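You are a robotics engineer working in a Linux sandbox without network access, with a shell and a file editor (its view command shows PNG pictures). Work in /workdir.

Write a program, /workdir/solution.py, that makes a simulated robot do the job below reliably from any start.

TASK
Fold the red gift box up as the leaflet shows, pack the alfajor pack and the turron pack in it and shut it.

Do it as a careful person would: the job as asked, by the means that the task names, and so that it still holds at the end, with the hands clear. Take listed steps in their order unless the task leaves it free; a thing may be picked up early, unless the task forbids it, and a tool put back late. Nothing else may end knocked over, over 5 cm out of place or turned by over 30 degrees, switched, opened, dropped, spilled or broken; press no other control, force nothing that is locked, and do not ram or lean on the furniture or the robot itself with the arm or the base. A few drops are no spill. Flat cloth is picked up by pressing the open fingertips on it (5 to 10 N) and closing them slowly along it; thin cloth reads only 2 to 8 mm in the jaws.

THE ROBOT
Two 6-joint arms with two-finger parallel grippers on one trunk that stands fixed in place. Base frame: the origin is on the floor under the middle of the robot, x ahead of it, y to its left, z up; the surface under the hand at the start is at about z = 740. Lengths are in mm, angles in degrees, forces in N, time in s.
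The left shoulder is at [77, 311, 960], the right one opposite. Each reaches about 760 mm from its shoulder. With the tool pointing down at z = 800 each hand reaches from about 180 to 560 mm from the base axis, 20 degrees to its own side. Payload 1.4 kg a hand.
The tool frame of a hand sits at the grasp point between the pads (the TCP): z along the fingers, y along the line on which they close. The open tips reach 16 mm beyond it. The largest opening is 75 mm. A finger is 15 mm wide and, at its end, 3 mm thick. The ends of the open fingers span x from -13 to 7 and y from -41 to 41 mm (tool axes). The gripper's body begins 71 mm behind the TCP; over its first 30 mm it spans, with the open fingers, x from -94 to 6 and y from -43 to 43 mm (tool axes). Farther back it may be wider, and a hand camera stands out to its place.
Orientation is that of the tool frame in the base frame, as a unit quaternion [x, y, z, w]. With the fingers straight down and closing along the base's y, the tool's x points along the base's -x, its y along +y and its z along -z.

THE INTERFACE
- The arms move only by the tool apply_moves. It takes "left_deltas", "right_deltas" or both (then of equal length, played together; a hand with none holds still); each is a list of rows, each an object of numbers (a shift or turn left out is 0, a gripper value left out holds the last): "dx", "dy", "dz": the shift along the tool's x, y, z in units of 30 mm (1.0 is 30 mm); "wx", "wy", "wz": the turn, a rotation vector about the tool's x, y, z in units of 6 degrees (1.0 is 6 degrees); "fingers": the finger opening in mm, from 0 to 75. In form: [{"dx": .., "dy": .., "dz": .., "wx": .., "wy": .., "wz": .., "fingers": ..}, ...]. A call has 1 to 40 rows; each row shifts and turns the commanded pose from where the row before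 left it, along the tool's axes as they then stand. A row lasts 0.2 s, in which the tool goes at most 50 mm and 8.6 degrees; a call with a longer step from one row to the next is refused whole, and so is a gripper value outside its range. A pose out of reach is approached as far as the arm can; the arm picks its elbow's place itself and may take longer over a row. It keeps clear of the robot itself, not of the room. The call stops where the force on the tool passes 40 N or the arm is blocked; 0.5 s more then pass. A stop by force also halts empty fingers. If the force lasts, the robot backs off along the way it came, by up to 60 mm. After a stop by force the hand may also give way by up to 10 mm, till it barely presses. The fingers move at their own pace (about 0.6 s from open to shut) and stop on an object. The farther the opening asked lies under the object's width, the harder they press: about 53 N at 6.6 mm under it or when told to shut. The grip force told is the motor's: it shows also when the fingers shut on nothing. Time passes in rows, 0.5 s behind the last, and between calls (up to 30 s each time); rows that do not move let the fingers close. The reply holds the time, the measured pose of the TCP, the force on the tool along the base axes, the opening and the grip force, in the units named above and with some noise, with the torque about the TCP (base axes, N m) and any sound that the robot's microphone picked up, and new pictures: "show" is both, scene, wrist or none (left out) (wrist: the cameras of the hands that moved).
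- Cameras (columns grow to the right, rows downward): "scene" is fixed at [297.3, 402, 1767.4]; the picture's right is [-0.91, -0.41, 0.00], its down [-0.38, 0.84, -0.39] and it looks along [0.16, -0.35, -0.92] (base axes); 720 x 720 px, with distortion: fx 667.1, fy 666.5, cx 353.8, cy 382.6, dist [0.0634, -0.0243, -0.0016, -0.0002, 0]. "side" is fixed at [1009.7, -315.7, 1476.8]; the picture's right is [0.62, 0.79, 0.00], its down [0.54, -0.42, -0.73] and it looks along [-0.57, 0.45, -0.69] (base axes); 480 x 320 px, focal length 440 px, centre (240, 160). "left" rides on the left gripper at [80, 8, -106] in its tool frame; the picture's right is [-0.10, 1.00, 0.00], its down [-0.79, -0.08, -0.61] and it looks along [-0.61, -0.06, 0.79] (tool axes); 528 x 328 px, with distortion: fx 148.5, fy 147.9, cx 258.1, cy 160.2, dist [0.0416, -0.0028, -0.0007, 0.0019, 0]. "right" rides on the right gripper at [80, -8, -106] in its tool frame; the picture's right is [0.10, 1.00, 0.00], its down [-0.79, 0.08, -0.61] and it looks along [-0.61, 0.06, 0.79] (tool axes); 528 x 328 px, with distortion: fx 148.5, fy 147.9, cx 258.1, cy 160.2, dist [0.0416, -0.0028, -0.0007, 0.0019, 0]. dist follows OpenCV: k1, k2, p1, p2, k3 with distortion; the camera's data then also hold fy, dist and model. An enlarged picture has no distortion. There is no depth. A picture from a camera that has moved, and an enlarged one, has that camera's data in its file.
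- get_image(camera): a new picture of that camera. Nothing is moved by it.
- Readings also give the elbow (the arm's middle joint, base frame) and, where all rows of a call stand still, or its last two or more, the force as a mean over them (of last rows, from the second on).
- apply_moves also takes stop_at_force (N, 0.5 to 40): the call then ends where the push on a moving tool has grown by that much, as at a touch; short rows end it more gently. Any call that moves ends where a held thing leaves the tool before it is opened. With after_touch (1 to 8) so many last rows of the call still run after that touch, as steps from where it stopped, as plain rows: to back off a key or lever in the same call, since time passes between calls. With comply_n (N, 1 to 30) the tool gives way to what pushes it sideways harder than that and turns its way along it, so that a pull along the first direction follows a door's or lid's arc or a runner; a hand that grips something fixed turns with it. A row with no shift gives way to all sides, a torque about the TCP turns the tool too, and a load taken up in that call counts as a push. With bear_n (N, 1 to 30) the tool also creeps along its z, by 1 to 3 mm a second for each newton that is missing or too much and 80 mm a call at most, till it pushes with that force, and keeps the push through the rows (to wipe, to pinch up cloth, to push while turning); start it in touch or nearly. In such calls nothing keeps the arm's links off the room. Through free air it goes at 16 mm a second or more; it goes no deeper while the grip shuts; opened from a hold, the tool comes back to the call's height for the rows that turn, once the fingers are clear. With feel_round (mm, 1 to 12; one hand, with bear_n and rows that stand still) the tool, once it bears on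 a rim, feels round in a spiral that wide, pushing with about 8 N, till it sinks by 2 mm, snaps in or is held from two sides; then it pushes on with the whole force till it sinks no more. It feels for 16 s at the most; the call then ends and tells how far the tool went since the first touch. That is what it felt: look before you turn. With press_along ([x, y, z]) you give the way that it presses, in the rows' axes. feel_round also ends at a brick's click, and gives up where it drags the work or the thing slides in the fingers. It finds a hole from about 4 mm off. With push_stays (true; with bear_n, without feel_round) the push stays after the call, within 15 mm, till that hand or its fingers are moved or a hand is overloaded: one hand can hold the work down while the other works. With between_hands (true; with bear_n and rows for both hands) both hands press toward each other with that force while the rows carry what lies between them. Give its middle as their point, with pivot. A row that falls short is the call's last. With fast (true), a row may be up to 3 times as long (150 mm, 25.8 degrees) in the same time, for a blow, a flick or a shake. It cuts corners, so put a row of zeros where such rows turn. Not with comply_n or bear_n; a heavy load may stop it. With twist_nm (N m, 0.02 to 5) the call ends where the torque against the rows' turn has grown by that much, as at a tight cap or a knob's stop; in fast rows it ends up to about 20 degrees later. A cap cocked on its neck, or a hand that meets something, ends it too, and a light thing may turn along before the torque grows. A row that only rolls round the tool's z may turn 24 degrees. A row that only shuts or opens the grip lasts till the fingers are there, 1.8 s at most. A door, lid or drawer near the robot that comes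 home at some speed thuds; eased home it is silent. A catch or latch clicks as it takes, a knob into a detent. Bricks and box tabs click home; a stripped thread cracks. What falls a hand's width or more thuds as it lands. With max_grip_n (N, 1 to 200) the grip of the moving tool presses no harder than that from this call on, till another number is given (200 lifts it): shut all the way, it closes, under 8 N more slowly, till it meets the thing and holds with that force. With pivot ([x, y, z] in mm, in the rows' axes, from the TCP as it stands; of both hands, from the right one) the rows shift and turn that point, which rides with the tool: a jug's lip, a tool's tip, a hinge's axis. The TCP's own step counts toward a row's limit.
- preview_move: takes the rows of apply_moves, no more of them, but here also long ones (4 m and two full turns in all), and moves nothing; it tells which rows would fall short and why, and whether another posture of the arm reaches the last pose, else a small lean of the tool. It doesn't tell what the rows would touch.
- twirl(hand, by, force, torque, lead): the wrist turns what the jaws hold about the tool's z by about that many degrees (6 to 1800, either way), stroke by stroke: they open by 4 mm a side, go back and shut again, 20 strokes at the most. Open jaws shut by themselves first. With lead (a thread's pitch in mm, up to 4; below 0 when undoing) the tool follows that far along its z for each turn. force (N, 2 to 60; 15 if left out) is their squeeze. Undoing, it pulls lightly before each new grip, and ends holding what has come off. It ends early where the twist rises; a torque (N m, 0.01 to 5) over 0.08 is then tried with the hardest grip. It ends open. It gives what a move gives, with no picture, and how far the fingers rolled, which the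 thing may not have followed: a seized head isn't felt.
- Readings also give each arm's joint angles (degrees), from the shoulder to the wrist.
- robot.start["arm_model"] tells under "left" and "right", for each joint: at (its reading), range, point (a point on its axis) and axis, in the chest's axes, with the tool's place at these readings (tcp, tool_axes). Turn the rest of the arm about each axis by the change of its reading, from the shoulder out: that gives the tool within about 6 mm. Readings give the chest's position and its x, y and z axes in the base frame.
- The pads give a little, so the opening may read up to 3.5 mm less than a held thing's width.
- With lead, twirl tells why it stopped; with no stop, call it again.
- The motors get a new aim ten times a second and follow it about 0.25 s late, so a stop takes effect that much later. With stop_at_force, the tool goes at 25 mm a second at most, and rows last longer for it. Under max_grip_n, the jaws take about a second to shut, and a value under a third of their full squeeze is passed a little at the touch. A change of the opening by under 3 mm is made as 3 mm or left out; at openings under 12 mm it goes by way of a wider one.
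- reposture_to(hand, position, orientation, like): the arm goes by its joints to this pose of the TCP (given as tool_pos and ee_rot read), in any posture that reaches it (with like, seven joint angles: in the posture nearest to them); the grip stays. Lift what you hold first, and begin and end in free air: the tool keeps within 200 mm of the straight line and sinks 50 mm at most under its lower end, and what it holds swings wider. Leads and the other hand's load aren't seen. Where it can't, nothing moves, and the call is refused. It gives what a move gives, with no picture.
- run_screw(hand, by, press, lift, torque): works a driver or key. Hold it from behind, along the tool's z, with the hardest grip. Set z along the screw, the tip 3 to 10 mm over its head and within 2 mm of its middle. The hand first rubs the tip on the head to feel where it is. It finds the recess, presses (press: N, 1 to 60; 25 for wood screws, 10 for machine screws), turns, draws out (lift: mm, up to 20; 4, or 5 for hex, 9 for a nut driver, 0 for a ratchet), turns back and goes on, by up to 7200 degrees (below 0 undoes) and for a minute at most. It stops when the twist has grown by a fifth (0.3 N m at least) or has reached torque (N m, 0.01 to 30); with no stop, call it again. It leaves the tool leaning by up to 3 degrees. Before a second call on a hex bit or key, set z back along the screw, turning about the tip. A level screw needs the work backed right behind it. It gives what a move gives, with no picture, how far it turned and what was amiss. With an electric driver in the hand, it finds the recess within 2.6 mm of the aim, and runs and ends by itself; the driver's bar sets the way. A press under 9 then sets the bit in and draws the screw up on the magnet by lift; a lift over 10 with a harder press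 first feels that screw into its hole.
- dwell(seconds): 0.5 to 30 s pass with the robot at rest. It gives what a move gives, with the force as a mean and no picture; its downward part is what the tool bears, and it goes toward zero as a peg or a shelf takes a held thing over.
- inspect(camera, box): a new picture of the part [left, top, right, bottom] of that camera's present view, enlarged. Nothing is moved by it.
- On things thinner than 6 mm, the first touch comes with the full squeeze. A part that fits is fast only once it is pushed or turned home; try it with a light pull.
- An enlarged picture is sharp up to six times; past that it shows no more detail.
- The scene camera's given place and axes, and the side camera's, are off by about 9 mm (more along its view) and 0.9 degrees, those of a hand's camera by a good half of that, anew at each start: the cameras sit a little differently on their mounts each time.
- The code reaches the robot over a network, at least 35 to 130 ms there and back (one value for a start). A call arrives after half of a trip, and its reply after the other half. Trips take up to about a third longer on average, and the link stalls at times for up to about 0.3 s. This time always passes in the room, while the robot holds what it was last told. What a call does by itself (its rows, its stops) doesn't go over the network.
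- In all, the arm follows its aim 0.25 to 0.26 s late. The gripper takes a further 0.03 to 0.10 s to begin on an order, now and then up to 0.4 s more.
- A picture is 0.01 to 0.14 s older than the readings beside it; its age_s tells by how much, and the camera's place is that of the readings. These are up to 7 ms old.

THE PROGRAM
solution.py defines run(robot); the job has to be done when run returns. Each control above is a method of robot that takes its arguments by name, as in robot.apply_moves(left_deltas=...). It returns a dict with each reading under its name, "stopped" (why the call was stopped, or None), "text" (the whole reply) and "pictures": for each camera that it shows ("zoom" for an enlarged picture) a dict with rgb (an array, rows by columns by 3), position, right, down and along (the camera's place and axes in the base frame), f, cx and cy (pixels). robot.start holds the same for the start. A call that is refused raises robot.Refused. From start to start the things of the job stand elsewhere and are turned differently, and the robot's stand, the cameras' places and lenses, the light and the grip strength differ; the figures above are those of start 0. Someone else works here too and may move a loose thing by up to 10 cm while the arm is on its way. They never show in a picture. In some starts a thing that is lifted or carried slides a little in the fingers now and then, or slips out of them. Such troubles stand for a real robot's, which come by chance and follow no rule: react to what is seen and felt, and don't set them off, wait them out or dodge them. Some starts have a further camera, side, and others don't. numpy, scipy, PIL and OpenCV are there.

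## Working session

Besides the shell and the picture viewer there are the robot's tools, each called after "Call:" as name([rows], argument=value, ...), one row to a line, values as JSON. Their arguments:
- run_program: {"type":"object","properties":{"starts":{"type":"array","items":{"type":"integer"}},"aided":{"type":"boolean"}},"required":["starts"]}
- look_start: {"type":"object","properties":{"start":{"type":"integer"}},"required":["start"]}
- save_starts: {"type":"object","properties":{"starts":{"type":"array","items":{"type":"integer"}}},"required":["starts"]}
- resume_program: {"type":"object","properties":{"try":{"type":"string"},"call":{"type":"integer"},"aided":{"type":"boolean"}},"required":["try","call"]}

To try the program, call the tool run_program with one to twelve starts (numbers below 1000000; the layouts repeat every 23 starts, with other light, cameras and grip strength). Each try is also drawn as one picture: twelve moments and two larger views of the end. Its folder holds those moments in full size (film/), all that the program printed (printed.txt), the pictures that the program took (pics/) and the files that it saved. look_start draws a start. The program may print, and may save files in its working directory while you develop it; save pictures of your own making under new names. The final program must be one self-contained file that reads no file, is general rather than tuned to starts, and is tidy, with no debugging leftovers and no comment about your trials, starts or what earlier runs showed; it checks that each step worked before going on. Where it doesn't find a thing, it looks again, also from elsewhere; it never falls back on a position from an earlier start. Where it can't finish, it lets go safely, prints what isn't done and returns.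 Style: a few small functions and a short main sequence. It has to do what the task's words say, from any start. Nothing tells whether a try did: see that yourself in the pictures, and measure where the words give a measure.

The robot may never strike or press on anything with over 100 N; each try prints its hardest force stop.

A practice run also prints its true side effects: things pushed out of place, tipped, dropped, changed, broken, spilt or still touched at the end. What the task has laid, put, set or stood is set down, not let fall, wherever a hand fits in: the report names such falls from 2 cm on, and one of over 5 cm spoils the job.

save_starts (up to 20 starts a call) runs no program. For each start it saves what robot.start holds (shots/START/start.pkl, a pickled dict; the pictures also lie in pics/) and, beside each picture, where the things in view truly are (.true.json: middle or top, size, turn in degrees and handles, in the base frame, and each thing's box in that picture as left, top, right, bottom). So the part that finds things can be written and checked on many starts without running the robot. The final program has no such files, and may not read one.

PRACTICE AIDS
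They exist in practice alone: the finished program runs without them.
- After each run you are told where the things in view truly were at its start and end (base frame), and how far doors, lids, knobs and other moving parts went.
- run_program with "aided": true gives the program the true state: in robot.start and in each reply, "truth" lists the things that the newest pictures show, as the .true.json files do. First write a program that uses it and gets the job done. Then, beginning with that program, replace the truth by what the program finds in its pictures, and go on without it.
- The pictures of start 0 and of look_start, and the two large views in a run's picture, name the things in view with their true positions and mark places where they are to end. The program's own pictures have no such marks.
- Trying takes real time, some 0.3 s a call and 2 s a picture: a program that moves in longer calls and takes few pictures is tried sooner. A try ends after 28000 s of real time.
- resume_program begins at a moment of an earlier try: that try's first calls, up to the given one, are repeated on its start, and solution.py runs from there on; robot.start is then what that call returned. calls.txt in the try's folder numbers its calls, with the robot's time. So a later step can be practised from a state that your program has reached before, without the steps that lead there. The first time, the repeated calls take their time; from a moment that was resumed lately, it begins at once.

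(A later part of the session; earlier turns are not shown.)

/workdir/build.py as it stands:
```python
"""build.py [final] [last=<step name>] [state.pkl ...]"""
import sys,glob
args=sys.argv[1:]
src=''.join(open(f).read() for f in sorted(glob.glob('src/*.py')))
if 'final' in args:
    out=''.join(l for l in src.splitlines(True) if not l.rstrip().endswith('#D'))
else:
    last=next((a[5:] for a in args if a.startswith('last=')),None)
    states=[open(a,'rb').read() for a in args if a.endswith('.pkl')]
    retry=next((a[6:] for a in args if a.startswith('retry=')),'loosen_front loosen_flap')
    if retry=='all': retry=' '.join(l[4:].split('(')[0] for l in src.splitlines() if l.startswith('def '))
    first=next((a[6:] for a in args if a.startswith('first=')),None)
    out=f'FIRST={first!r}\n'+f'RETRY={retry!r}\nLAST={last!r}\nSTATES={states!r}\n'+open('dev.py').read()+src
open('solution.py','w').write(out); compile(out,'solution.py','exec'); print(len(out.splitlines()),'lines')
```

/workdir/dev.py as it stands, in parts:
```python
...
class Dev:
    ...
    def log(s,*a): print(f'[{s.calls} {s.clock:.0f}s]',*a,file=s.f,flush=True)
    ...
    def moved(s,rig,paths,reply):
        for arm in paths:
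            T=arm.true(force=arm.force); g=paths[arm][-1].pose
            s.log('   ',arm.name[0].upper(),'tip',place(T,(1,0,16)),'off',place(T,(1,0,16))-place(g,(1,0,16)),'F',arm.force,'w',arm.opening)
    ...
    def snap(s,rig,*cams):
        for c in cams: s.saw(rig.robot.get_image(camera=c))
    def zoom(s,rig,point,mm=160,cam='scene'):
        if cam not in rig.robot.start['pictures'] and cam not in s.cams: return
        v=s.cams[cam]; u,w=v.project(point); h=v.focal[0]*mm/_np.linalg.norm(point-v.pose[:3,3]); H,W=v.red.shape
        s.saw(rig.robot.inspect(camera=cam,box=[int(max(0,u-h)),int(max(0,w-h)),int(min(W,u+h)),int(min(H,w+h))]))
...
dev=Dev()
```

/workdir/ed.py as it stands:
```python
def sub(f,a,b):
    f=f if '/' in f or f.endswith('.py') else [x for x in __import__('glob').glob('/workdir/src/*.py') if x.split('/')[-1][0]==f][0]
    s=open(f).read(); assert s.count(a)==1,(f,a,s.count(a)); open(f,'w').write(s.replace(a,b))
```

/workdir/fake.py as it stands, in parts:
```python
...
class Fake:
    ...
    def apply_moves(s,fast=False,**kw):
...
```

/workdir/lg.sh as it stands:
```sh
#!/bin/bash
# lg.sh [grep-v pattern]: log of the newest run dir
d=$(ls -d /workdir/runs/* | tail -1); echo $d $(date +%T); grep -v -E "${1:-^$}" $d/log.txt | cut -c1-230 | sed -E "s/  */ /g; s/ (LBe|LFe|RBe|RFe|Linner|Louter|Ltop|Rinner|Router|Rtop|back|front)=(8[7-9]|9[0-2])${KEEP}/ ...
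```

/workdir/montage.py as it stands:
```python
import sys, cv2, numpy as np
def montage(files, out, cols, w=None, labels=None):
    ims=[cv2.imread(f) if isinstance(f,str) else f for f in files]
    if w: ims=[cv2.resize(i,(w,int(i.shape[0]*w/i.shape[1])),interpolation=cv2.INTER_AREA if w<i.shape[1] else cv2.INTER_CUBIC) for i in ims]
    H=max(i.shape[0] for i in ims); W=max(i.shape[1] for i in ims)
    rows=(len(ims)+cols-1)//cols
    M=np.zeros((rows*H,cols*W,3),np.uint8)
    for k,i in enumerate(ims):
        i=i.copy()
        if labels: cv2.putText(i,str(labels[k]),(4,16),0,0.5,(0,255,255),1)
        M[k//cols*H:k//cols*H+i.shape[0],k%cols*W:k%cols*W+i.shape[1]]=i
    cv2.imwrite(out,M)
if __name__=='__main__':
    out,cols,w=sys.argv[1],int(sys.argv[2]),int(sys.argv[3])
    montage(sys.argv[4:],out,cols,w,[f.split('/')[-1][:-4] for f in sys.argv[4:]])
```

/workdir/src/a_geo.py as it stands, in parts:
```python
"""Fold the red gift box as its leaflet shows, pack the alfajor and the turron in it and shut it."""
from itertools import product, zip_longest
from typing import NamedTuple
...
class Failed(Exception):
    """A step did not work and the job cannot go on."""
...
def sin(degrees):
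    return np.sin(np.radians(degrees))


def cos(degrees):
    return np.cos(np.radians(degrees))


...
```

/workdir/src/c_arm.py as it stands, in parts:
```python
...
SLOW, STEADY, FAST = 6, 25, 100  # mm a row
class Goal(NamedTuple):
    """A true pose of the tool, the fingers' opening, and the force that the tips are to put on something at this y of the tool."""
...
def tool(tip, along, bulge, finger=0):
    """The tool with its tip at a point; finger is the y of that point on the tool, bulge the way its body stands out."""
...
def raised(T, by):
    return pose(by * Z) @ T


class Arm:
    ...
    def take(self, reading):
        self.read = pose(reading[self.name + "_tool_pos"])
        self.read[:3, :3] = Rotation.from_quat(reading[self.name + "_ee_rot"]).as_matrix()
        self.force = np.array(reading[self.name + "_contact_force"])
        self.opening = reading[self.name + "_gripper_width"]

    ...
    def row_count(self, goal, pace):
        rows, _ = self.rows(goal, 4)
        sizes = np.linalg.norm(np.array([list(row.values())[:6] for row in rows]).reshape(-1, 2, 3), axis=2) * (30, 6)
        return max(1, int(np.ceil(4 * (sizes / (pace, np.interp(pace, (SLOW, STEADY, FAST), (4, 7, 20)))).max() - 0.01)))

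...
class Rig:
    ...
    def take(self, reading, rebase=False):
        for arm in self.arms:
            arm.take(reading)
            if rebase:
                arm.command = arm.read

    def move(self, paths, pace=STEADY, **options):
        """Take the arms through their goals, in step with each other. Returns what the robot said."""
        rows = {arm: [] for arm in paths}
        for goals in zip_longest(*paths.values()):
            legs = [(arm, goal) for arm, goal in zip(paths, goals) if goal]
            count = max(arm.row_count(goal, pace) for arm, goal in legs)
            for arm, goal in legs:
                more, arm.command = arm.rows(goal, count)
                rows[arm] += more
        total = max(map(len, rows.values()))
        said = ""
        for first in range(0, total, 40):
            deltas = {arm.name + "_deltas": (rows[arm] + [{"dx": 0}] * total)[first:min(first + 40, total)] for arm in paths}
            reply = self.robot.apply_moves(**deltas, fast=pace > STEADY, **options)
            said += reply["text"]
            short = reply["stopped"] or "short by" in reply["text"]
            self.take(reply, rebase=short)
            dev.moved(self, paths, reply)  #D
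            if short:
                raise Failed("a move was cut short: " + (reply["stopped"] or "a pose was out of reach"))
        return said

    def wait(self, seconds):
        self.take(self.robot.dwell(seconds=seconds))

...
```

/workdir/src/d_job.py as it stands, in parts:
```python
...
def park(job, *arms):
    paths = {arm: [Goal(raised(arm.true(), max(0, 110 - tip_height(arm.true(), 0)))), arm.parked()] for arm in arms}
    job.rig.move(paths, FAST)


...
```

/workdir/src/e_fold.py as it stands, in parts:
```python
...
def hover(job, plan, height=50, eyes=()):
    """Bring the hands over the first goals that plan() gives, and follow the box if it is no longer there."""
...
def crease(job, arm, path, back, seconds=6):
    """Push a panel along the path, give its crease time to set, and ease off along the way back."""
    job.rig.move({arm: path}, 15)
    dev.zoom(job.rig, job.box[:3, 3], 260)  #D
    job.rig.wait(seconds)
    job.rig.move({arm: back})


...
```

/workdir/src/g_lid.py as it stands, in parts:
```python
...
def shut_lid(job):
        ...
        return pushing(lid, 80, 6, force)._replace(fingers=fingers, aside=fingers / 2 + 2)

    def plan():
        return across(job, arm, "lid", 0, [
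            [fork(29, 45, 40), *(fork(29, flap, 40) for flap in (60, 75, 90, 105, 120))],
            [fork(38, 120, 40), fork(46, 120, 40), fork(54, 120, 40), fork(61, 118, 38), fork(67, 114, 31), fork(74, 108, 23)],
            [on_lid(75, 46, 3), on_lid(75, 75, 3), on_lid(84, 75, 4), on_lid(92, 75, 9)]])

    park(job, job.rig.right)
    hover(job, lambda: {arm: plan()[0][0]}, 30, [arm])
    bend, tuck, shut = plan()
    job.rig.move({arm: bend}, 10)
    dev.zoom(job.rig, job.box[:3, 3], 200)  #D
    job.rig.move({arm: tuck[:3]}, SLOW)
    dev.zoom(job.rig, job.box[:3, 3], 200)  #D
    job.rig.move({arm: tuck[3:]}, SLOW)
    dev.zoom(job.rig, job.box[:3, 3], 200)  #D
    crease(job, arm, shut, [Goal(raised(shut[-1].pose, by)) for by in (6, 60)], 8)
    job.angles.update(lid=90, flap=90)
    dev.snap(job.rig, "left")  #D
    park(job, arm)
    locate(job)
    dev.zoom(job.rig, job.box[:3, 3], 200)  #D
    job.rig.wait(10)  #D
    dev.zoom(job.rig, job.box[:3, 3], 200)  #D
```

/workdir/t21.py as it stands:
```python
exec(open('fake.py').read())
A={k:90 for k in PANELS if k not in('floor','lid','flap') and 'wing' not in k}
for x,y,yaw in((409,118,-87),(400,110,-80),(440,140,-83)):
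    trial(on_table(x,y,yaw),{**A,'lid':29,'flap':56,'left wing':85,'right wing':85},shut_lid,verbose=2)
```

Call:
resume_program(try="047_start6", call=357, aided=true)

```text
start 6: the program ran to its end; ended at 544 s after 9 calls; force stops 0; side effects: sweet box lid is still touched; sweet box flap is still touched; picture: runs/048_start6/film.png
truly, at the start (base frame, mm): red gift box middle [442.0, 113.0, 741.0], turned -122.0 degrees; alfajor pack middle [537.0, -306.0, 758.0], turned 93.0 degrees; red gift box inside top [445.0, 111.0, 743.0], turned -122.0 degrees; turron pack middle [447.0, -311.0, 758.0], turned 93.0 degrees; red gift box left front ear middle [427.0, 260.0, 741.0], turned to -0.0 degrees (shut 90.0, open 0.0); sweets board middle [492.0, -308.0, 744.0], turned 93.0 degrees; red gift box front wall middle [365.0, 161.0, 741.0], turned to 0.0 degrees (shut 90.0, open 0.0); red gift box left inner wall middle [546.0, 281.0, 741.0], turned to 0.0 degrees (shut 90.0, open 0.0); red gift box left wall top middle [528.0, 251.0, 741.0], turned to 0.0 degrees (shut 90.0, open 0.0); red gift box left outer wall middle [509.0, 220.0, 741.0], turned to -0.0 degrees (shut 90.0, open 0.0)
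truly, at the end (base frame, mm): red gift box middle [416.0, 130.0, 741.0], turned -86.0 degrees; alfajor pack middle [413.0, 162.0, 753.0], turned -176.0 degrees; turron pack middle [422.0, 98.0, 753.0], turned -176.0 degrees; red gift box tuck flap middle [367.0, 126.0, 818.0], turned to 112.3 degrees (shut 90.0, open 0.0); red gift box lid middle [420.0, 130.0, 827.0], turned to 68.3 degrees (shut 90.0, open 0.0); red gift box front wall middle [357.0, 125.0, 774.0], turned to 90.1 degrees (shut 90.0, open 0.0); red gift box left lid wing middle [404.0, 212.0, 804.0], turned to 88.0 degrees (shut 90.0, open 0.0); red gift box left wall top middle [409.0, 219.0, 806.0], turned to 94.9 degrees (shut 90.0, open 0.0); red gift box right lid wing middle [417.0, 47.0, 804.0], turned to 88.6 degrees (shut 90.0, open 0.0); red gift box right wall top middle [423.0, 40.0, 807.0], turned to 86.9 degrees (shut 90.0, open 0.0); red gift box left inner wall middle [409.0, 216.0, 774.0], turned to 85.4 degrees (shut 90.0, open 0.0); red gift box left outer wall middle [409.0, 223.0, 774.0], turned to 89.6 degrees (shut 90.0, open 0.0); red gift box right front ear middle [390.0, 37.0, 773.0], turned to 89.5 degrees (shut 90.0, open 0.0); red gift box back wall middle [474.0, 134.0, 774.0], turned to 91.2 degrees (shut 90.0, open 0.0); red gift box right inner wall middle [423.0, 43.0, 775.0], turned to 92.5 degrees (shut 90.0, open 0.0); red gift box right outer wall middle [423.0, 36.0, 774.0], turned to 89.6 degrees (shut 90.0, open 0.0)
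truly, parts that move: red gift box left front ear turns from 90 (shut) to 0 (open) degrees: -0 at the start, -0 to 89.5 on the way, 89.5 at the end; red gift box front wall turns from 90 (shut) to 0 (open) degrees: 0 at the start, 0 to 90.1 on the way, 90.1 at the end; red gift box left inner wall turns from 90 (shut) to 0 (open) degrees: 0 at the start, 0 to 87.9 on the way, 85.4 at the end; red gift box left wall top turns from 90 (shut) to 0 (open) degrees: 0 at the start, 0 to 95 on the way, 94.9 at the end; red gift box left outer wall turns from 90 (shut) to 0 (open) degrees: -0 at the start, -0 to 89.6 on the way, 89.6 at the end; red gift box right lid wing turns from 90 (shut) to 0 (open) degrees: 58.2 at the start, 58.2 to 122.9 on the way, 88.6 at the end; red gift box left lid wing turns from 90 (shut) to 0 (open) degrees: 61.4 at the start, 61.4 to 107.1 on the way, 88 at the end; red gift box tuck flap turns from 90 (shut) to 0 (open) degrees: 56.5 at the start, 56.1 to 132.5 on the way, 112.3 at the end
Stopped while shut_lid: a move was cut short: stopped in row 6 (left hand): the held thing left the tool; the commanded pose is now the measured one. Not done: shut_lid.
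```

```bash
cd /workdir; ./lg.sh; d=$(ls -d runs/* | tail -1); python3 montage.py v/m.png 3 500 $(ls $d/pics/*zoom.png | tail -6)
```

```text
/workdir/runs/048_start6 00:26:31
[358 0s] === state before shut_lid call 358
[359 533s] R tip [ 232.6 -479.2 965.8] off [2.6 0.8 0.8] F [ 0.5 -0.6 -1.3] w 42.2
[360 535s] L tip [412. 117.5 952.7] off [0.5 0. 0.7] F [1.4 0.4 0.2] w 68.3
[361 535s] truth ([415.0, 130.0, 741.0], -85.0, 0) Lwing=84 lid=28 Rwing=84 flap=56
[361 535s] scene fit [409.2 118.5] -86.9 [160, 0] {}
[362 535s] truth ([415.0, 130.0, 741.0], -85.0, 0) Lwing=84 lid=28 Rwing=84 flap=56
[362 535s] hand fit [408.1 120. ] -86.9 70 {}
[363 539s] L tip [409.4 121.2 879.4] off [-0.1 1.2 2.7] F [ 0.7 -0.5 5.9] w 40.5
[364 539s] truth ([417.0, 131.0, 741.0], -85.0, 0) Lwing=84 lid=29 Rwing=85 flap=113
[365 541s] L tip [404.7 120.7 862.7] off [19.7 1.9 16.8] F [-1.8 1. 3.2] w 40.5
[366 541s] truth ([416.0, 130.0, 741.0], -86.0, 0) Linner=85 Lwing=87 Ltop=95 lid=39 Rwing=88 flap=129
[367 544s] !! stopped in row 6 (left hand): the held thing left the tool; the commanded pose is now the measured one
[367 544s] L tip [375.2 120.8 828. ] off [3.1 2.8 4.1] F [-2. -0.6 2. ] w 36.0
[367 544s] FAILED shut_lid a move was cut short: stopped in row 6 (left hand): the held thing left the tool; the commanded pose is now the measured one
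```

View /workdir/v/m.png

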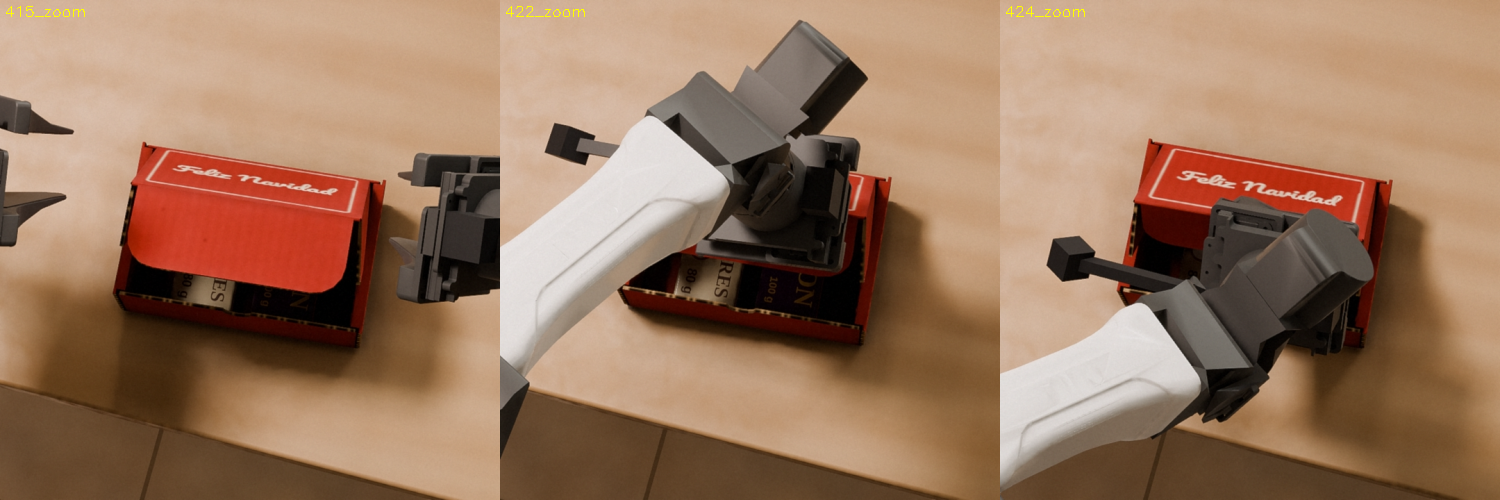

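```bash
cd /workdir; ls runs/048_start6 runs/048_start6/film; tail -8 runs/048_start6/calls.txt; cat runs/048_start6/printed.txt | tail; ls runs/048_start6/pics | tail -12
```

```text
runs/048_start6:
calls.txt
film
film.png
log.txt
pics
printed.txt
solution.py
state_shut_lid.pkl

runs/048_start6/film:
00_506s.png
01_506s.png
02_533s.png
03_533s.png
04_533s.png
05_533s.png
06_535s.png
07_535s.png
08_535s.png
09_535s.png
10_544s.png
11_544s.png
359 535.0 s apply_moves
360 535.1 s get_image
361 535.5 s get_image
362 538.9 s apply_moves
363 539.0 s inspect
364 541.4 s apply_moves
365 541.5 s inspect
366 544.1 s apply_moves
Stopped while shut_lid: a move was cut short: stopped in row 6 (left hand): the held thing left the tool; the commanded pose is now the measured one. Not done: shut_lid.
415_zoom.json
415_zoom.png
419_scene.json
419_scene.png
420_left.json
420_left.png
422_zoom.json
422_zoom.png
424_zoom.json
424_zoom.png
```

View /workdir/runs/048_start6/film.png

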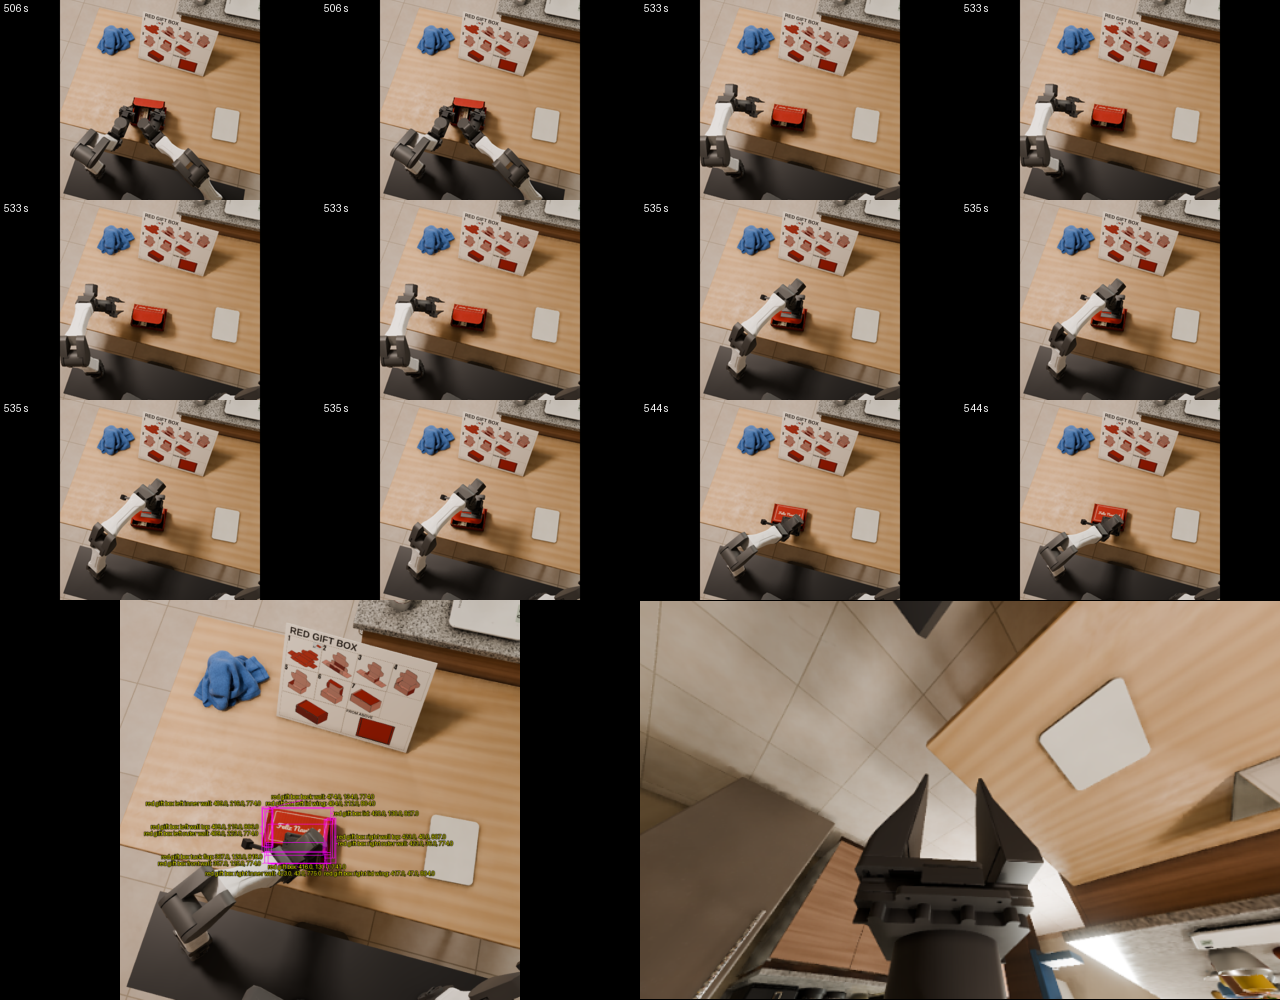

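```bash
cd /workdir; python3 - <<'E'
from ed import sub
s=open('src/c_arm.py').read()
a=s.index('    def move(self'); b=s.index('    def wait(self')
s=s[:a]+'''    def move(self, paths, pace=STEADY, holding=True, **options):
        """Take the arms through their goals, in step with each other. Returns what the robot said.

        A move that is cut short has failed, unless the hands hold nothing and only let card slip from between the fingers.
        """
        rows, legs_done = {arm: [] for arm in paths}, []
        for done, goals in enumerate(zip_longest(*paths.values())):
            legs = [(arm, goal) for arm, goal in zip(paths, goals) if goal]
            count = max(arm.row_count(goal, pace) for arm, goal in legs)
            legs_done += [done] * count
            for arm, goal in legs:
                more, arm.command = arm.rows(goal, count)
                rows[arm] += more
        total, said = len(legs_done), ""
        for first in range(0, total, 40):
            deltas = {arm.name + "_deltas": (rows[arm] + [{"dx": 0}] * total)[first:min(first + 40, total)] for arm in paths}
            reply = self.robot.apply_moves(**deltas, fast=pace > STEADY, **options)
            said += reply["text"]
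            short = reply["stopped"] or "short by" in reply["text"] and "a pose was out of reach"
            self.take(reply, rebase=short)
            dev.moved(self, paths, reply)  #D
            slipped = re.search(r"row (\\d+).*held thing left", short or "")
            if slipped and not holding:
                done = legs_done[min(total, first + int(slipped[1])) - 1]
                return said + self.move({arm: path[done:] or path[-1:] for arm, path in paths.items()}, pace, holding, **options)
            if short:
                raise Failed("a move was cut short: " + short)
        return said

'''+s[b:]
open('src/c_arm.py','w').write(s)
sub('a','from itertools import','import re\nfrom itertools import')
sub('g','''    job.rig.move({arm: tuck[:3]}, SLOW)
    dev.zoom(job.rig, job.box[:3, 3], 200)  #D
    job.rig.move({arm: tuck[3:]}, SLOW)
    dev.zoom(job.rig, job.box[:3, 3], 200)  #D
    crease(job, arm, shut, [Goal(raised(shut[-1].pose, by)) for by in (6, 60)], 8)
''','''    for goal in tuck + shut:
        dev.log(job.rig.move({arm: [goal, goal]}, SLOW, holding=False).replace("\\n", " ")[:420])
        dev.snap(job.rig, "right")  #D
    job.rig.wait(8)
    job.rig.move({arm: [Goal(raised(shut[-1].pose, by)) for by in (6, 60)]})
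''')
sub('g','''    park(job, job.rig.right)
    hover(job, lambda: {arm: plan()[0][0]}, 30, [arm])''','''    job.rig.move({job.rig.right: [Goal(job.box @ tool((190, -30, 130), (-cos(20), 0.3, -sin(20)), -Z), 75)]}, FAST)  #D
    hover(job, lambda: {arm: plan()[0][0]}, 30, [arm])''')
E
sed -i 's/cut -c1-230/cut -c1-${W:-230}/' lg.sh
python3 t21.py | head -8
```

```text
FAILED shut_lid the right hand cannot reach [385. -88. 874.]Traceback (most recent call last):
  File "/workdir/t21.py", line 4, in <module>
    trial(on_table(x,y,yaw),{**A,'lid':29,'flap':56,'left wing':85,'right wing':85},shut_lid,verbose=2)
    ~~~~~^^^^^^^^^^^^^^^^^^^^^^^^^^^^^^^^^^^^^^^^^^^^^^^^^^^^^^^^^^^^^^^^^^^^^^^^^^^^^^^^^^^^^^^^^^^^^^
  File "<string>", line 81, in trial
  File "<string>", line 75, in report
    return umr_minimum(a, axis, None, out, keepdims, initial, where)
ValueError: zero-size array to reduction operation minimum which has no identity
```

```bash
cd /workdir; python3 - <<'E'
from ed import sub
sub('g','''[Goal(job.box @ tool((190, -30, 130), (-cos(20), 0.3, -sin(20)), -Z), 75)]''','''[Goal(job.box @ tool((190, 0, 110), (-cos(33), 0.3, -sin(33)), Z), 75)]''')
E
python3 t21.py | head -16
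```

```text
    1 shut_lid:r [ 12 259 267 739  99  88]
    2 shut_lid/hover:l [  8 276 300 347  99  88]
    3 shut_lid:l [ 15 381 300 320  99  88] l.flap
    4 shut_lid:l [ 39 356 300 315  99  88] l.flap l.lid
    5 shut_lid:l [ 43 323 300 312  99  88] l.flap l.lid
    6 shut_lid:l [ 43 294 293 305  99  88] l.flap
    7 shut_lid:l [ 43 280 284 303  97  88] l.flap
    8 shut_lid:l [ 43 281 284 304  97  88] l.flap
    9 shut_lid:l [ 43 287 284 307  99  88] l.flap
    10 shut_lid:l [ 43 298 287 308  99  88] l.flap
    11 shut_lid:l [ 43 331 290 311  99  88] l.flap
    12 shut_lid:l [ 43 328 287 312  99  88] l.flap
    13 shut_lid:l [ 43 326 283 312  99  88] l.flap
    14 shut_lid:l [ 43 327 285 311  99  88] l.flap
    15 shut_lid/park:l [ 12 259 294 317  99  88]
[409. 118.] -47.0 room,wristx,gripx,wristgap,gripgap,bodyz [  8 259 267 303  97  88] at [2 1 1 7 7 1] t=41
```

```bash
cd /workdir; python3 build.py first=shut_lid runs/047_start6/state_shut_lid.pkl
```

```text
1421 lines
```

Call:
resume_program(try="047_start6", call=357, aided=true)

```text
start 6: the program ran to its end; ended at 579 s after 37 calls; force stops 0; side effects: none; picture: runs/049_start6/film.png
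truly, at the start (base frame, mm): red gift box middle [442.0, 113.0, 741.0], turned -122.0 degrees; alfajor pack middle [537.0, -306.0, 758.0], turned 93.0 degrees; red gift box inside top [445.0, 111.0, 743.0], turned -122.0 degrees; turron pack middle [447.0, -311.0, 758.0], turned 93.0 degrees; red gift box left front ear middle [427.0, 260.0, 741.0], turned to -0.0 degrees (shut 90.0, open 0.0); sweets board middle [492.0, -308.0, 744.0], turned 93.0 degrees; red gift box front wall middle [365.0, 161.0, 741.0], turned to 0.0 degrees (shut 90.0, open 0.0); red gift box left inner wall middle [546.0, 281.0, 741.0], turned to 0.0 degrees (shut 90.0, open 0.0); red gift box left wall top middle [528.0, 251.0, 741.0], turned to 0.0 degrees (shut 90.0, open 0.0); red gift box left outer wall middle [509.0, 220.0, 741.0], turned to -0.0 degrees (shut 90.0, open 0.0)
truly, at the end (base frame, mm): red gift box middle [415.0, 130.0, 741.0], turned -84.0 degrees; red gift box right wall top middle [423.0, 40.0, 807.0], turned to 86.9 degrees (shut 90.0, open 0.0); red gift box right outer wall middle [424.0, 37.0, 774.0], turned to 89.6 degrees (shut 90.0, open 0.0); red gift box right inner wall middle [423.0, 44.0, 775.0], turned to 92.5 degrees (shut 90.0, open 0.0); red gift box right front ear middle [390.0, 37.0, 773.0], turned to 89.5 degrees (shut 90.0, open 0.0); red gift box right lid wing middle [423.0, 48.0, 780.0], turned to 89.1 degrees (shut 90.0, open 0.0); red gift box lid middle [415.0, 130.0, 804.0], turned to 91.1 degrees (shut 90.0, open 0.0); red gift box tuck flap middle [359.0, 125.0, 773.0], turned to 88.5 degrees (shut 90.0, open 0.0); red gift box front wall middle [356.0, 124.0, 774.0], turned to 89.2 degrees (shut 90.0, open 0.0); red gift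 box back wall middle [473.0, 136.0, 774.0], turned to 91.2 degrees (shut 90.0, open 0.0); sweets board middle [492.0, -308.0, 744.0], turned 93.0 degrees; red gift box left lid wing middle [407.0, 212.0, 780.0], turned to 89.1 degrees (shut 90.0, open 0.0); red gift box left wall top middle [406.0, 220.0, 806.0], turned to 91.7 degrees (shut 90.0, open 0.0); red gift box left inner wall middle [406.0, 216.0, 774.0], turned to 87.7 degrees (shut 90.0, open 0.0); red gift box left front ear middle [373.0, 217.0, 773.0], turned to 89.5 degrees (shut 90.0, open 0.0); red gift box left outer wall middle [406.0, 223.0, 774.0], turned to 89.6 degrees (shut 90.0, open 0.0)
truly, parts that move: red gift box left front ear turns from 90 (shut) to 0 (open) degrees: -0 at the start, -0 to 89.5 on the way, 89.5 at the end; red gift box front wall turns from 90 (shut) to 0 (open) degrees: 0 at the start, 0 to 90.1 on the way, 89.2 at the end; red gift box left inner wall turns from 90 (shut) to 0 (open) degrees: 0 at the start, 0 to 87.9 on the way, 87.7 at the end; red gift box left wall top turns from 90 (shut) to 0 (open) degrees: 0 at the start, 0 to 92.6 on the way, 91.7 at the end; red gift box left outer wall turns from 90 (shut) to 0 (open) degrees: -0 at the start, -0 to 89.6 on the way, 89.6 at the end; red gift box right lid wing turns from 90 (shut) to 0 (open) degrees: 84.5 at the start, 84.5 to 89.1 on the way, 89.1 at the end; red gift box left lid wing turns from 90 (shut) to 0 (open) degrees: 83.6 at the start, 83.6 to 89.1 on the way, 89.1 at the end; red gift box tuck flap turns from 90 (shut) to 0 (open) degrees: 56.1 at the start, 56.1 to 128.4 on the way, 88.5 at the end
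```

```bash
cd /workdir; W=430 ./lg.sh; d=$(ls -d runs/* | tail -1); python3 montage.py v/m.png 3 528 $(ls $d/pics/*right.png | tail -10) $(ls $d/pics/*zoom.png | tail -1)
```

```text
/workdir/runs/049_start6 00:31:08
[358 0s] === state before shut_lid call 358
[359 532s] R tip [420.3 -72.4 852.5] off [ 0.3 -0. 2.5] F [ 0.8 -0.6 -1.2] w 75.1
[360 533s] L tip [412.6 118.2 952.8] off [1.2 0.8 0.8] F [1.7 0.3 0.1] w 68.3
[361 533s] truth ([415.0, 130.0, 741.0], -85.0, 0) Lwing=84 lid=28 Rwing=84 flap=56
[361 533s] scene fit [409. 118.1] -86.8 [160, 161] {}
[362 533s] truth ([415.0, 130.0, 741.0], -85.0, 0) Lwing=84 lid=28 Rwing=84 flap=56
[362 533s] hand fit [408.3 120.2] -86.8 79 {}
[363 537s] L tip [410.3 121.4 879.1] off [0.6 1.1 2.3] F [ 2. -0.3 5.3] w 40.5
[364 537s] truth ([418.0, 131.0, 741.0], -85.0, 0) Lwing=84 lid=29 Rwing=85 flap=113
[365 539s] L tip [410. 121.3 873.6] off [10.6 1.6 6.7] F [1.2 0.9 5.7] w 40.5
[365 539s] clock: 538.8 left_tool_pos: [410.9, 137.5, 885.7] left_ee_rot: [0.684, 0.711, 0.019, 0.162] left_contact_force: [1.2, 0.9, 5.7] left_wrist_torque: [0.02, 0.02, 0.0] left_gripper_width: 40.5 left_grasp_force: 1.9 left_joint angles: [29.3, 16.6, 0.0, 108.3, 36.5, 87.5, -58.0] left_elbow: [143.0, 253.0, 1213.1] right_tool_pos: [429.6, -72.3, 861.3] right_ee_rot: [-0.539, 0.688, 0.298, 0.384] right_contact_force: [-0.3,
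[366 539s] truth ([418.0, 131.0, 741.0], -85.0, 0) Lwing=84 lid=29 Rwing=85 flap=122
[367 540s] L tip [411.2 120.7 869.6] off [19.7 1.5 12.7] F [2.1 0.4 5.6] w 40.8
[367 540s] clock: 540.3 left_tool_pos: [410.0, 136.6, 879.2] left_ee_rot: [0.679, 0.697, 0.091, 0.212] left_contact_force: [2.1, 0.4, 5.6] left_wrist_torque: [0.05, -0.11, -0.01] left_gripper_width: 40.8 left_grasp_force: 2.8 left_joint angles: [32.8, 12.2, 0.0, 119.0, 22.6, 95.2, -57.0] left_elbow: [124.2, 259.0, 1218.1] right_tool_pos: [429.6, -72.3, 861.3] right_ee_rot: [-0.539, 0.688, 0.298, 0.384] right_contact_force: [-0
[368 540s] truth ([418.0, 131.0, 741.0], -85.0, 0) Lwing=85 Ltop=93 lid=29 Rwing=85 flap=128
[369 542s] !! stopped in row 4 (left hand): the held thing left the tool; the commanded pose is now the measured one
[369 542s] L tip [389.7 120.7 849.4] off [4.4 1.8 3.5] F [ 0.2 -0.6 1.1] w 40.8
[370 543s] L tip [389.2 120.6 849.7] off [4. 1.7 3.8] F [0.9 2.1 2.2] w 40.8
[370 543s] clock: 541.9 left_tool_pos: [389.5, 134.4, 859.5] left_ee_rot: [0.674, 0.692, 0.139, 0.219] left_contact_force: [0.2, -0.6, 1.1] left_wrist_torque: [0.03, -0.01, -0.01] left_gripper_width: 40.8 left_grasp_force: 2.2 left_joint angles: [37.8, 11.6, 0.0, 127.1, 13.9, 102.7, -53.7] left_elbow: [117.9, 255.0, 1219.0] right_tool_pos: [429.6, -72.3, 861.2] right_ee_rot: [-0.539, 0.688, 0.298, 0.384] right_contact_force: [
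[371 543s] truth ([417.0, 131.0, 741.0], -85.0, 0) Lwing=88 lid=48 Rwing=88 flap=119
[372 544s] L tip [384.4 120.3 841.7] off [3.9 1.7 5. ] F [0.2 0.8 1.8] w 40.8
[372 544s] clock: 543.9 left_tool_pos: [383.8, 132.6, 850.9] left_ee_rot: [0.667, 0.688, 0.177, 0.226] left_contact_force: [0.2, 0.8, 1.8] left_wrist_torque: [0.03, -0.03, 0.01] left_gripper_width: 40.8 left_grasp_force: 2.5 left_joint angles: [40.8, 12.6, 0.0, 130.3, 8.6, 108.3, -52.0] left_elbow: [119.0, 249.0, 1218.1] right_tool_pos: [429.8, -72.7, 861.3] right_ee_rot: [-0.538, 0.688, 0.298, 0.384] right_contact_force: [0.8
[373 544s] truth ([417.0, 131.0, 741.0], -85.0, 0) Lwing=88 lid=54 Rwing=88 flap=118
[374 545s] !! stopped in row 3 (left hand): the held thing left the tool; the commanded pose is now the measured one
[374 545s] L tip [380.6 122. 835.9] off [4.3 3.6 4.8] F [-0.4 0. 1.2] w 38.4
[375 546s] L tip [379.4 121.1 834.7] off [3. 2.7 3.6] F [-1.4 0.4 2.1] w 38.4
[375 546s] clock: 545.4 left_tool_pos: [380.7, 134.6, 846.0] left_ee_rot: [0.672, 0.694, 0.149, 0.213] left_contact_force: [-0.4, 0.0, 1.2] left_wrist_torque: [-0.01, -0.01, -0.03] left_gripper_width: 38.4 left_grasp_force: 2.7 left_joint angles: [39.4, 12.8, 0.0, 129.7, 10.9, 104.6, -52.2] left_elbow: [121.0, 250.1, 1217.2] right_tool_pos: [429.8, -72.6, 861.3] right_ee_rot: [-0.539, 0.688, 0.298, 0.385] right_contact_force: 
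[376 546s] truth ([417.0, 131.0, 741.0], -85.0, 0) Lwing=88 lid=61 Rwing=88 flap=114
[377 548s] !! stopped in row 2 (left hand): the held thing left the tool; the commanded pose is now the measured one
[377 548s] L tip [377.9 121.5 830.4] off [5.6 3.3 6.5] F [-0.9 -0.8 1.4] w 38.4
[378 549s] L tip [375.1 120.5 826.9] off [2.8 2.3 3. ] F [-1.2 1.9 1.9] w 35.7
[378 549s] clock: 547.7 left_tool_pos: [378.5, 134.7, 841.1] left_ee_rot: [0.676, 0.697, 0.12, 0.205] left_contact_force: [-0.9, -0.8, 1.4] left_wrist_torque: [0.03, 0.02, 0.04] left_gripper_width: 38.4 left_grasp_force: 2.0 left_joint angles: [38.0, 13.1, 0.0, 128.8, 12.8, 100.9, -52.6] left_elbow: [122.9, 251.2, 1217.0] right_tool_pos: [429.8, -72.6, 861.3] right_ee_rot: [-0.538, 0.688, 0.297, 0.385] right_contact_force: [0.
[379 549s] truth ([419.0, 131.0, 741.0], -85.0, 0) Lwing=89 lid=69 Rwing=89 flap=106
[380 551s] L tip [369.2 116.8 829.3] off [ 3. -1.1 0.6] F [ 2.6 -1.5 2.1] w 45.9
[380 551s] clock: 551.4 left_tool_pos: [372.9, 131.7, 843.5] left_ee_rot: [0.681, 0.722, -0.047, 0.109] left_contact_force: [2.6, -1.5, 2.1] left_wrist_torque: [0.04, -0.06, 0.01] left_gripper_width: 45.9 left_grasp_force: 0.5 left_joint angles: [30.3, 20.2, 0.0, 112.1, 36.5, 82.0, -55.6] left_elbow: [155.9, 244.0, 1208.1] right_tool_pos: [429.8, -72.6, 861.3] right_ee_rot: [-0.538, 0.688, 0.298, 0.384] right_contact_force: [-
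[381 551s] truth ([418.0, 131.0, 741.0], -85.0, 0) Lwing=89 lid=72 Rwing=89 flap=103
[382 553s] L tip [352.5 117.5 826.2] off [ 0.7 0.4 -0.9] F [0.9 0.3 0.9] w 75.1
[382 553s] clock: 552.9 left_tool_pos: [357.4, 130.9, 841.2] left_ee_rot: [0.683, 0.722, -0.048, 0.1] left_contact_force: [0.9, 0.3, 0.9] left_wrist_torque: [-0.04, -0.05, -0.02] left_gripper_width: 75.1 left_grasp_force: 0.4 left_joint angles: [31.8, 18.7, 0.0, 114.7, 36.4, 82.3, -54.4] left_elbow: [148.9, 244.9, 1210.0] right_tool_pos: [429.8, -72.6, 861.3] right_ee_rot: [-0.538, 0.688, 0.298, 0.384] right_contact_force: [0.
[383 553s] truth ([415.0, 130.0, 741.0], -84.0, 0) Lwing=89 lid=72 Rwing=89 flap=103
[384 554s] L tip [350.3 117.5 815.1] off [1.4 0.6 0.2] F [1.6 0.4 3.4] w 75.1
[384 554s] clock: 554.4 left_tool_pos: [354.6, 130.9, 829.5] left_ee_rot: [0.683, 0.721, -0.048, 0.102] left_contact_force: [1.6, 0.4, 3.4] left_wrist_torque: [0.04, -0.07, 0.0] left_gripper_width: 75.1 left_grasp_force: 0.5 left_joint angles: [32.1, 19.4, 0.0, 116.9, 33.2, 82.3, -54.1] left_elbow: [151.1, 242.9, 1209.2] right_tool_pos: [429.8, -72.6, 861.3] right_ee_rot: [-0.538, 0.688, 0.298, 0.384] right_contact_force: [0.0
[385 554s] truth ([415.0, 130.0, 741.0], -84.0, 0) Lwing=89 lid=81 Rwing=89 flap=98
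[386 556s] L tip [347.4 117.9 800.9] off [-0.5 1. -2.9] F [ 0.5 -0.8 5.9] w 75.1
[386 556s] clock: 555.8 left_tool_pos: [351.9, 131.4, 814.9] left_ee_rot: [0.682, 0.723, -0.051, 0.1] left_contact_force: [0.5, -0.8, 5.9] left_wrist_torque: [0.04, -0.27, -0.05] left_gripper_width: 75.1 left_grasp_force: 0.4 left_joint angles: [32.1, 20.9, 0.0, 118.5, 30.3, 82.0, -53.9] left_elbow: [157.0, 238.9, 1206.9] right_tool_pos: [429.8, -72.6, 861.3] right_ee_rot: [-0.538, 0.688, 0.298, 0.384] right_contact_force: [-0
[387 556s] truth ([415.0, 130.0, 741.0], -84.0, 0) Lwing=89 lid=91 Rwing=89 flap=88
[389 566s] L tip [348.3 116.7 861.8] off [ 0.3 -0.1 -1.9] F [ 0.2 -0.3 0.2] w 74.8
[390 566s] truth ([415.0, 130.0, 741.0], -84.0, 0) Lwing=89 lid=91 Rwing=89 flap=88
[391 568s] L tip [228. 481.4 960.3] off [-2. 1.4 -4.7] F [ 0.4 0.4 -1.9] w 74.8
[392 568s] truth ([415.0, 130.0, 741.0], -84.0, 0) Lwing=89 lid=91 Rwing=89 flap=88
[392 568s] scene fit [408.8 118.5] -86.6 [147, 136] {}
[393 568s] truth ([415.0, 130.0, 741.0], -84.0, 0) Lwing=89 lid=91 Rwing=89 flap=88
[395 579s] truth ([415.0, 130.0, 741.0], -84.0, 0) Lwing=89 lid=91 Rwing=89 flap=88
[395 579s] === state before end call 395
```

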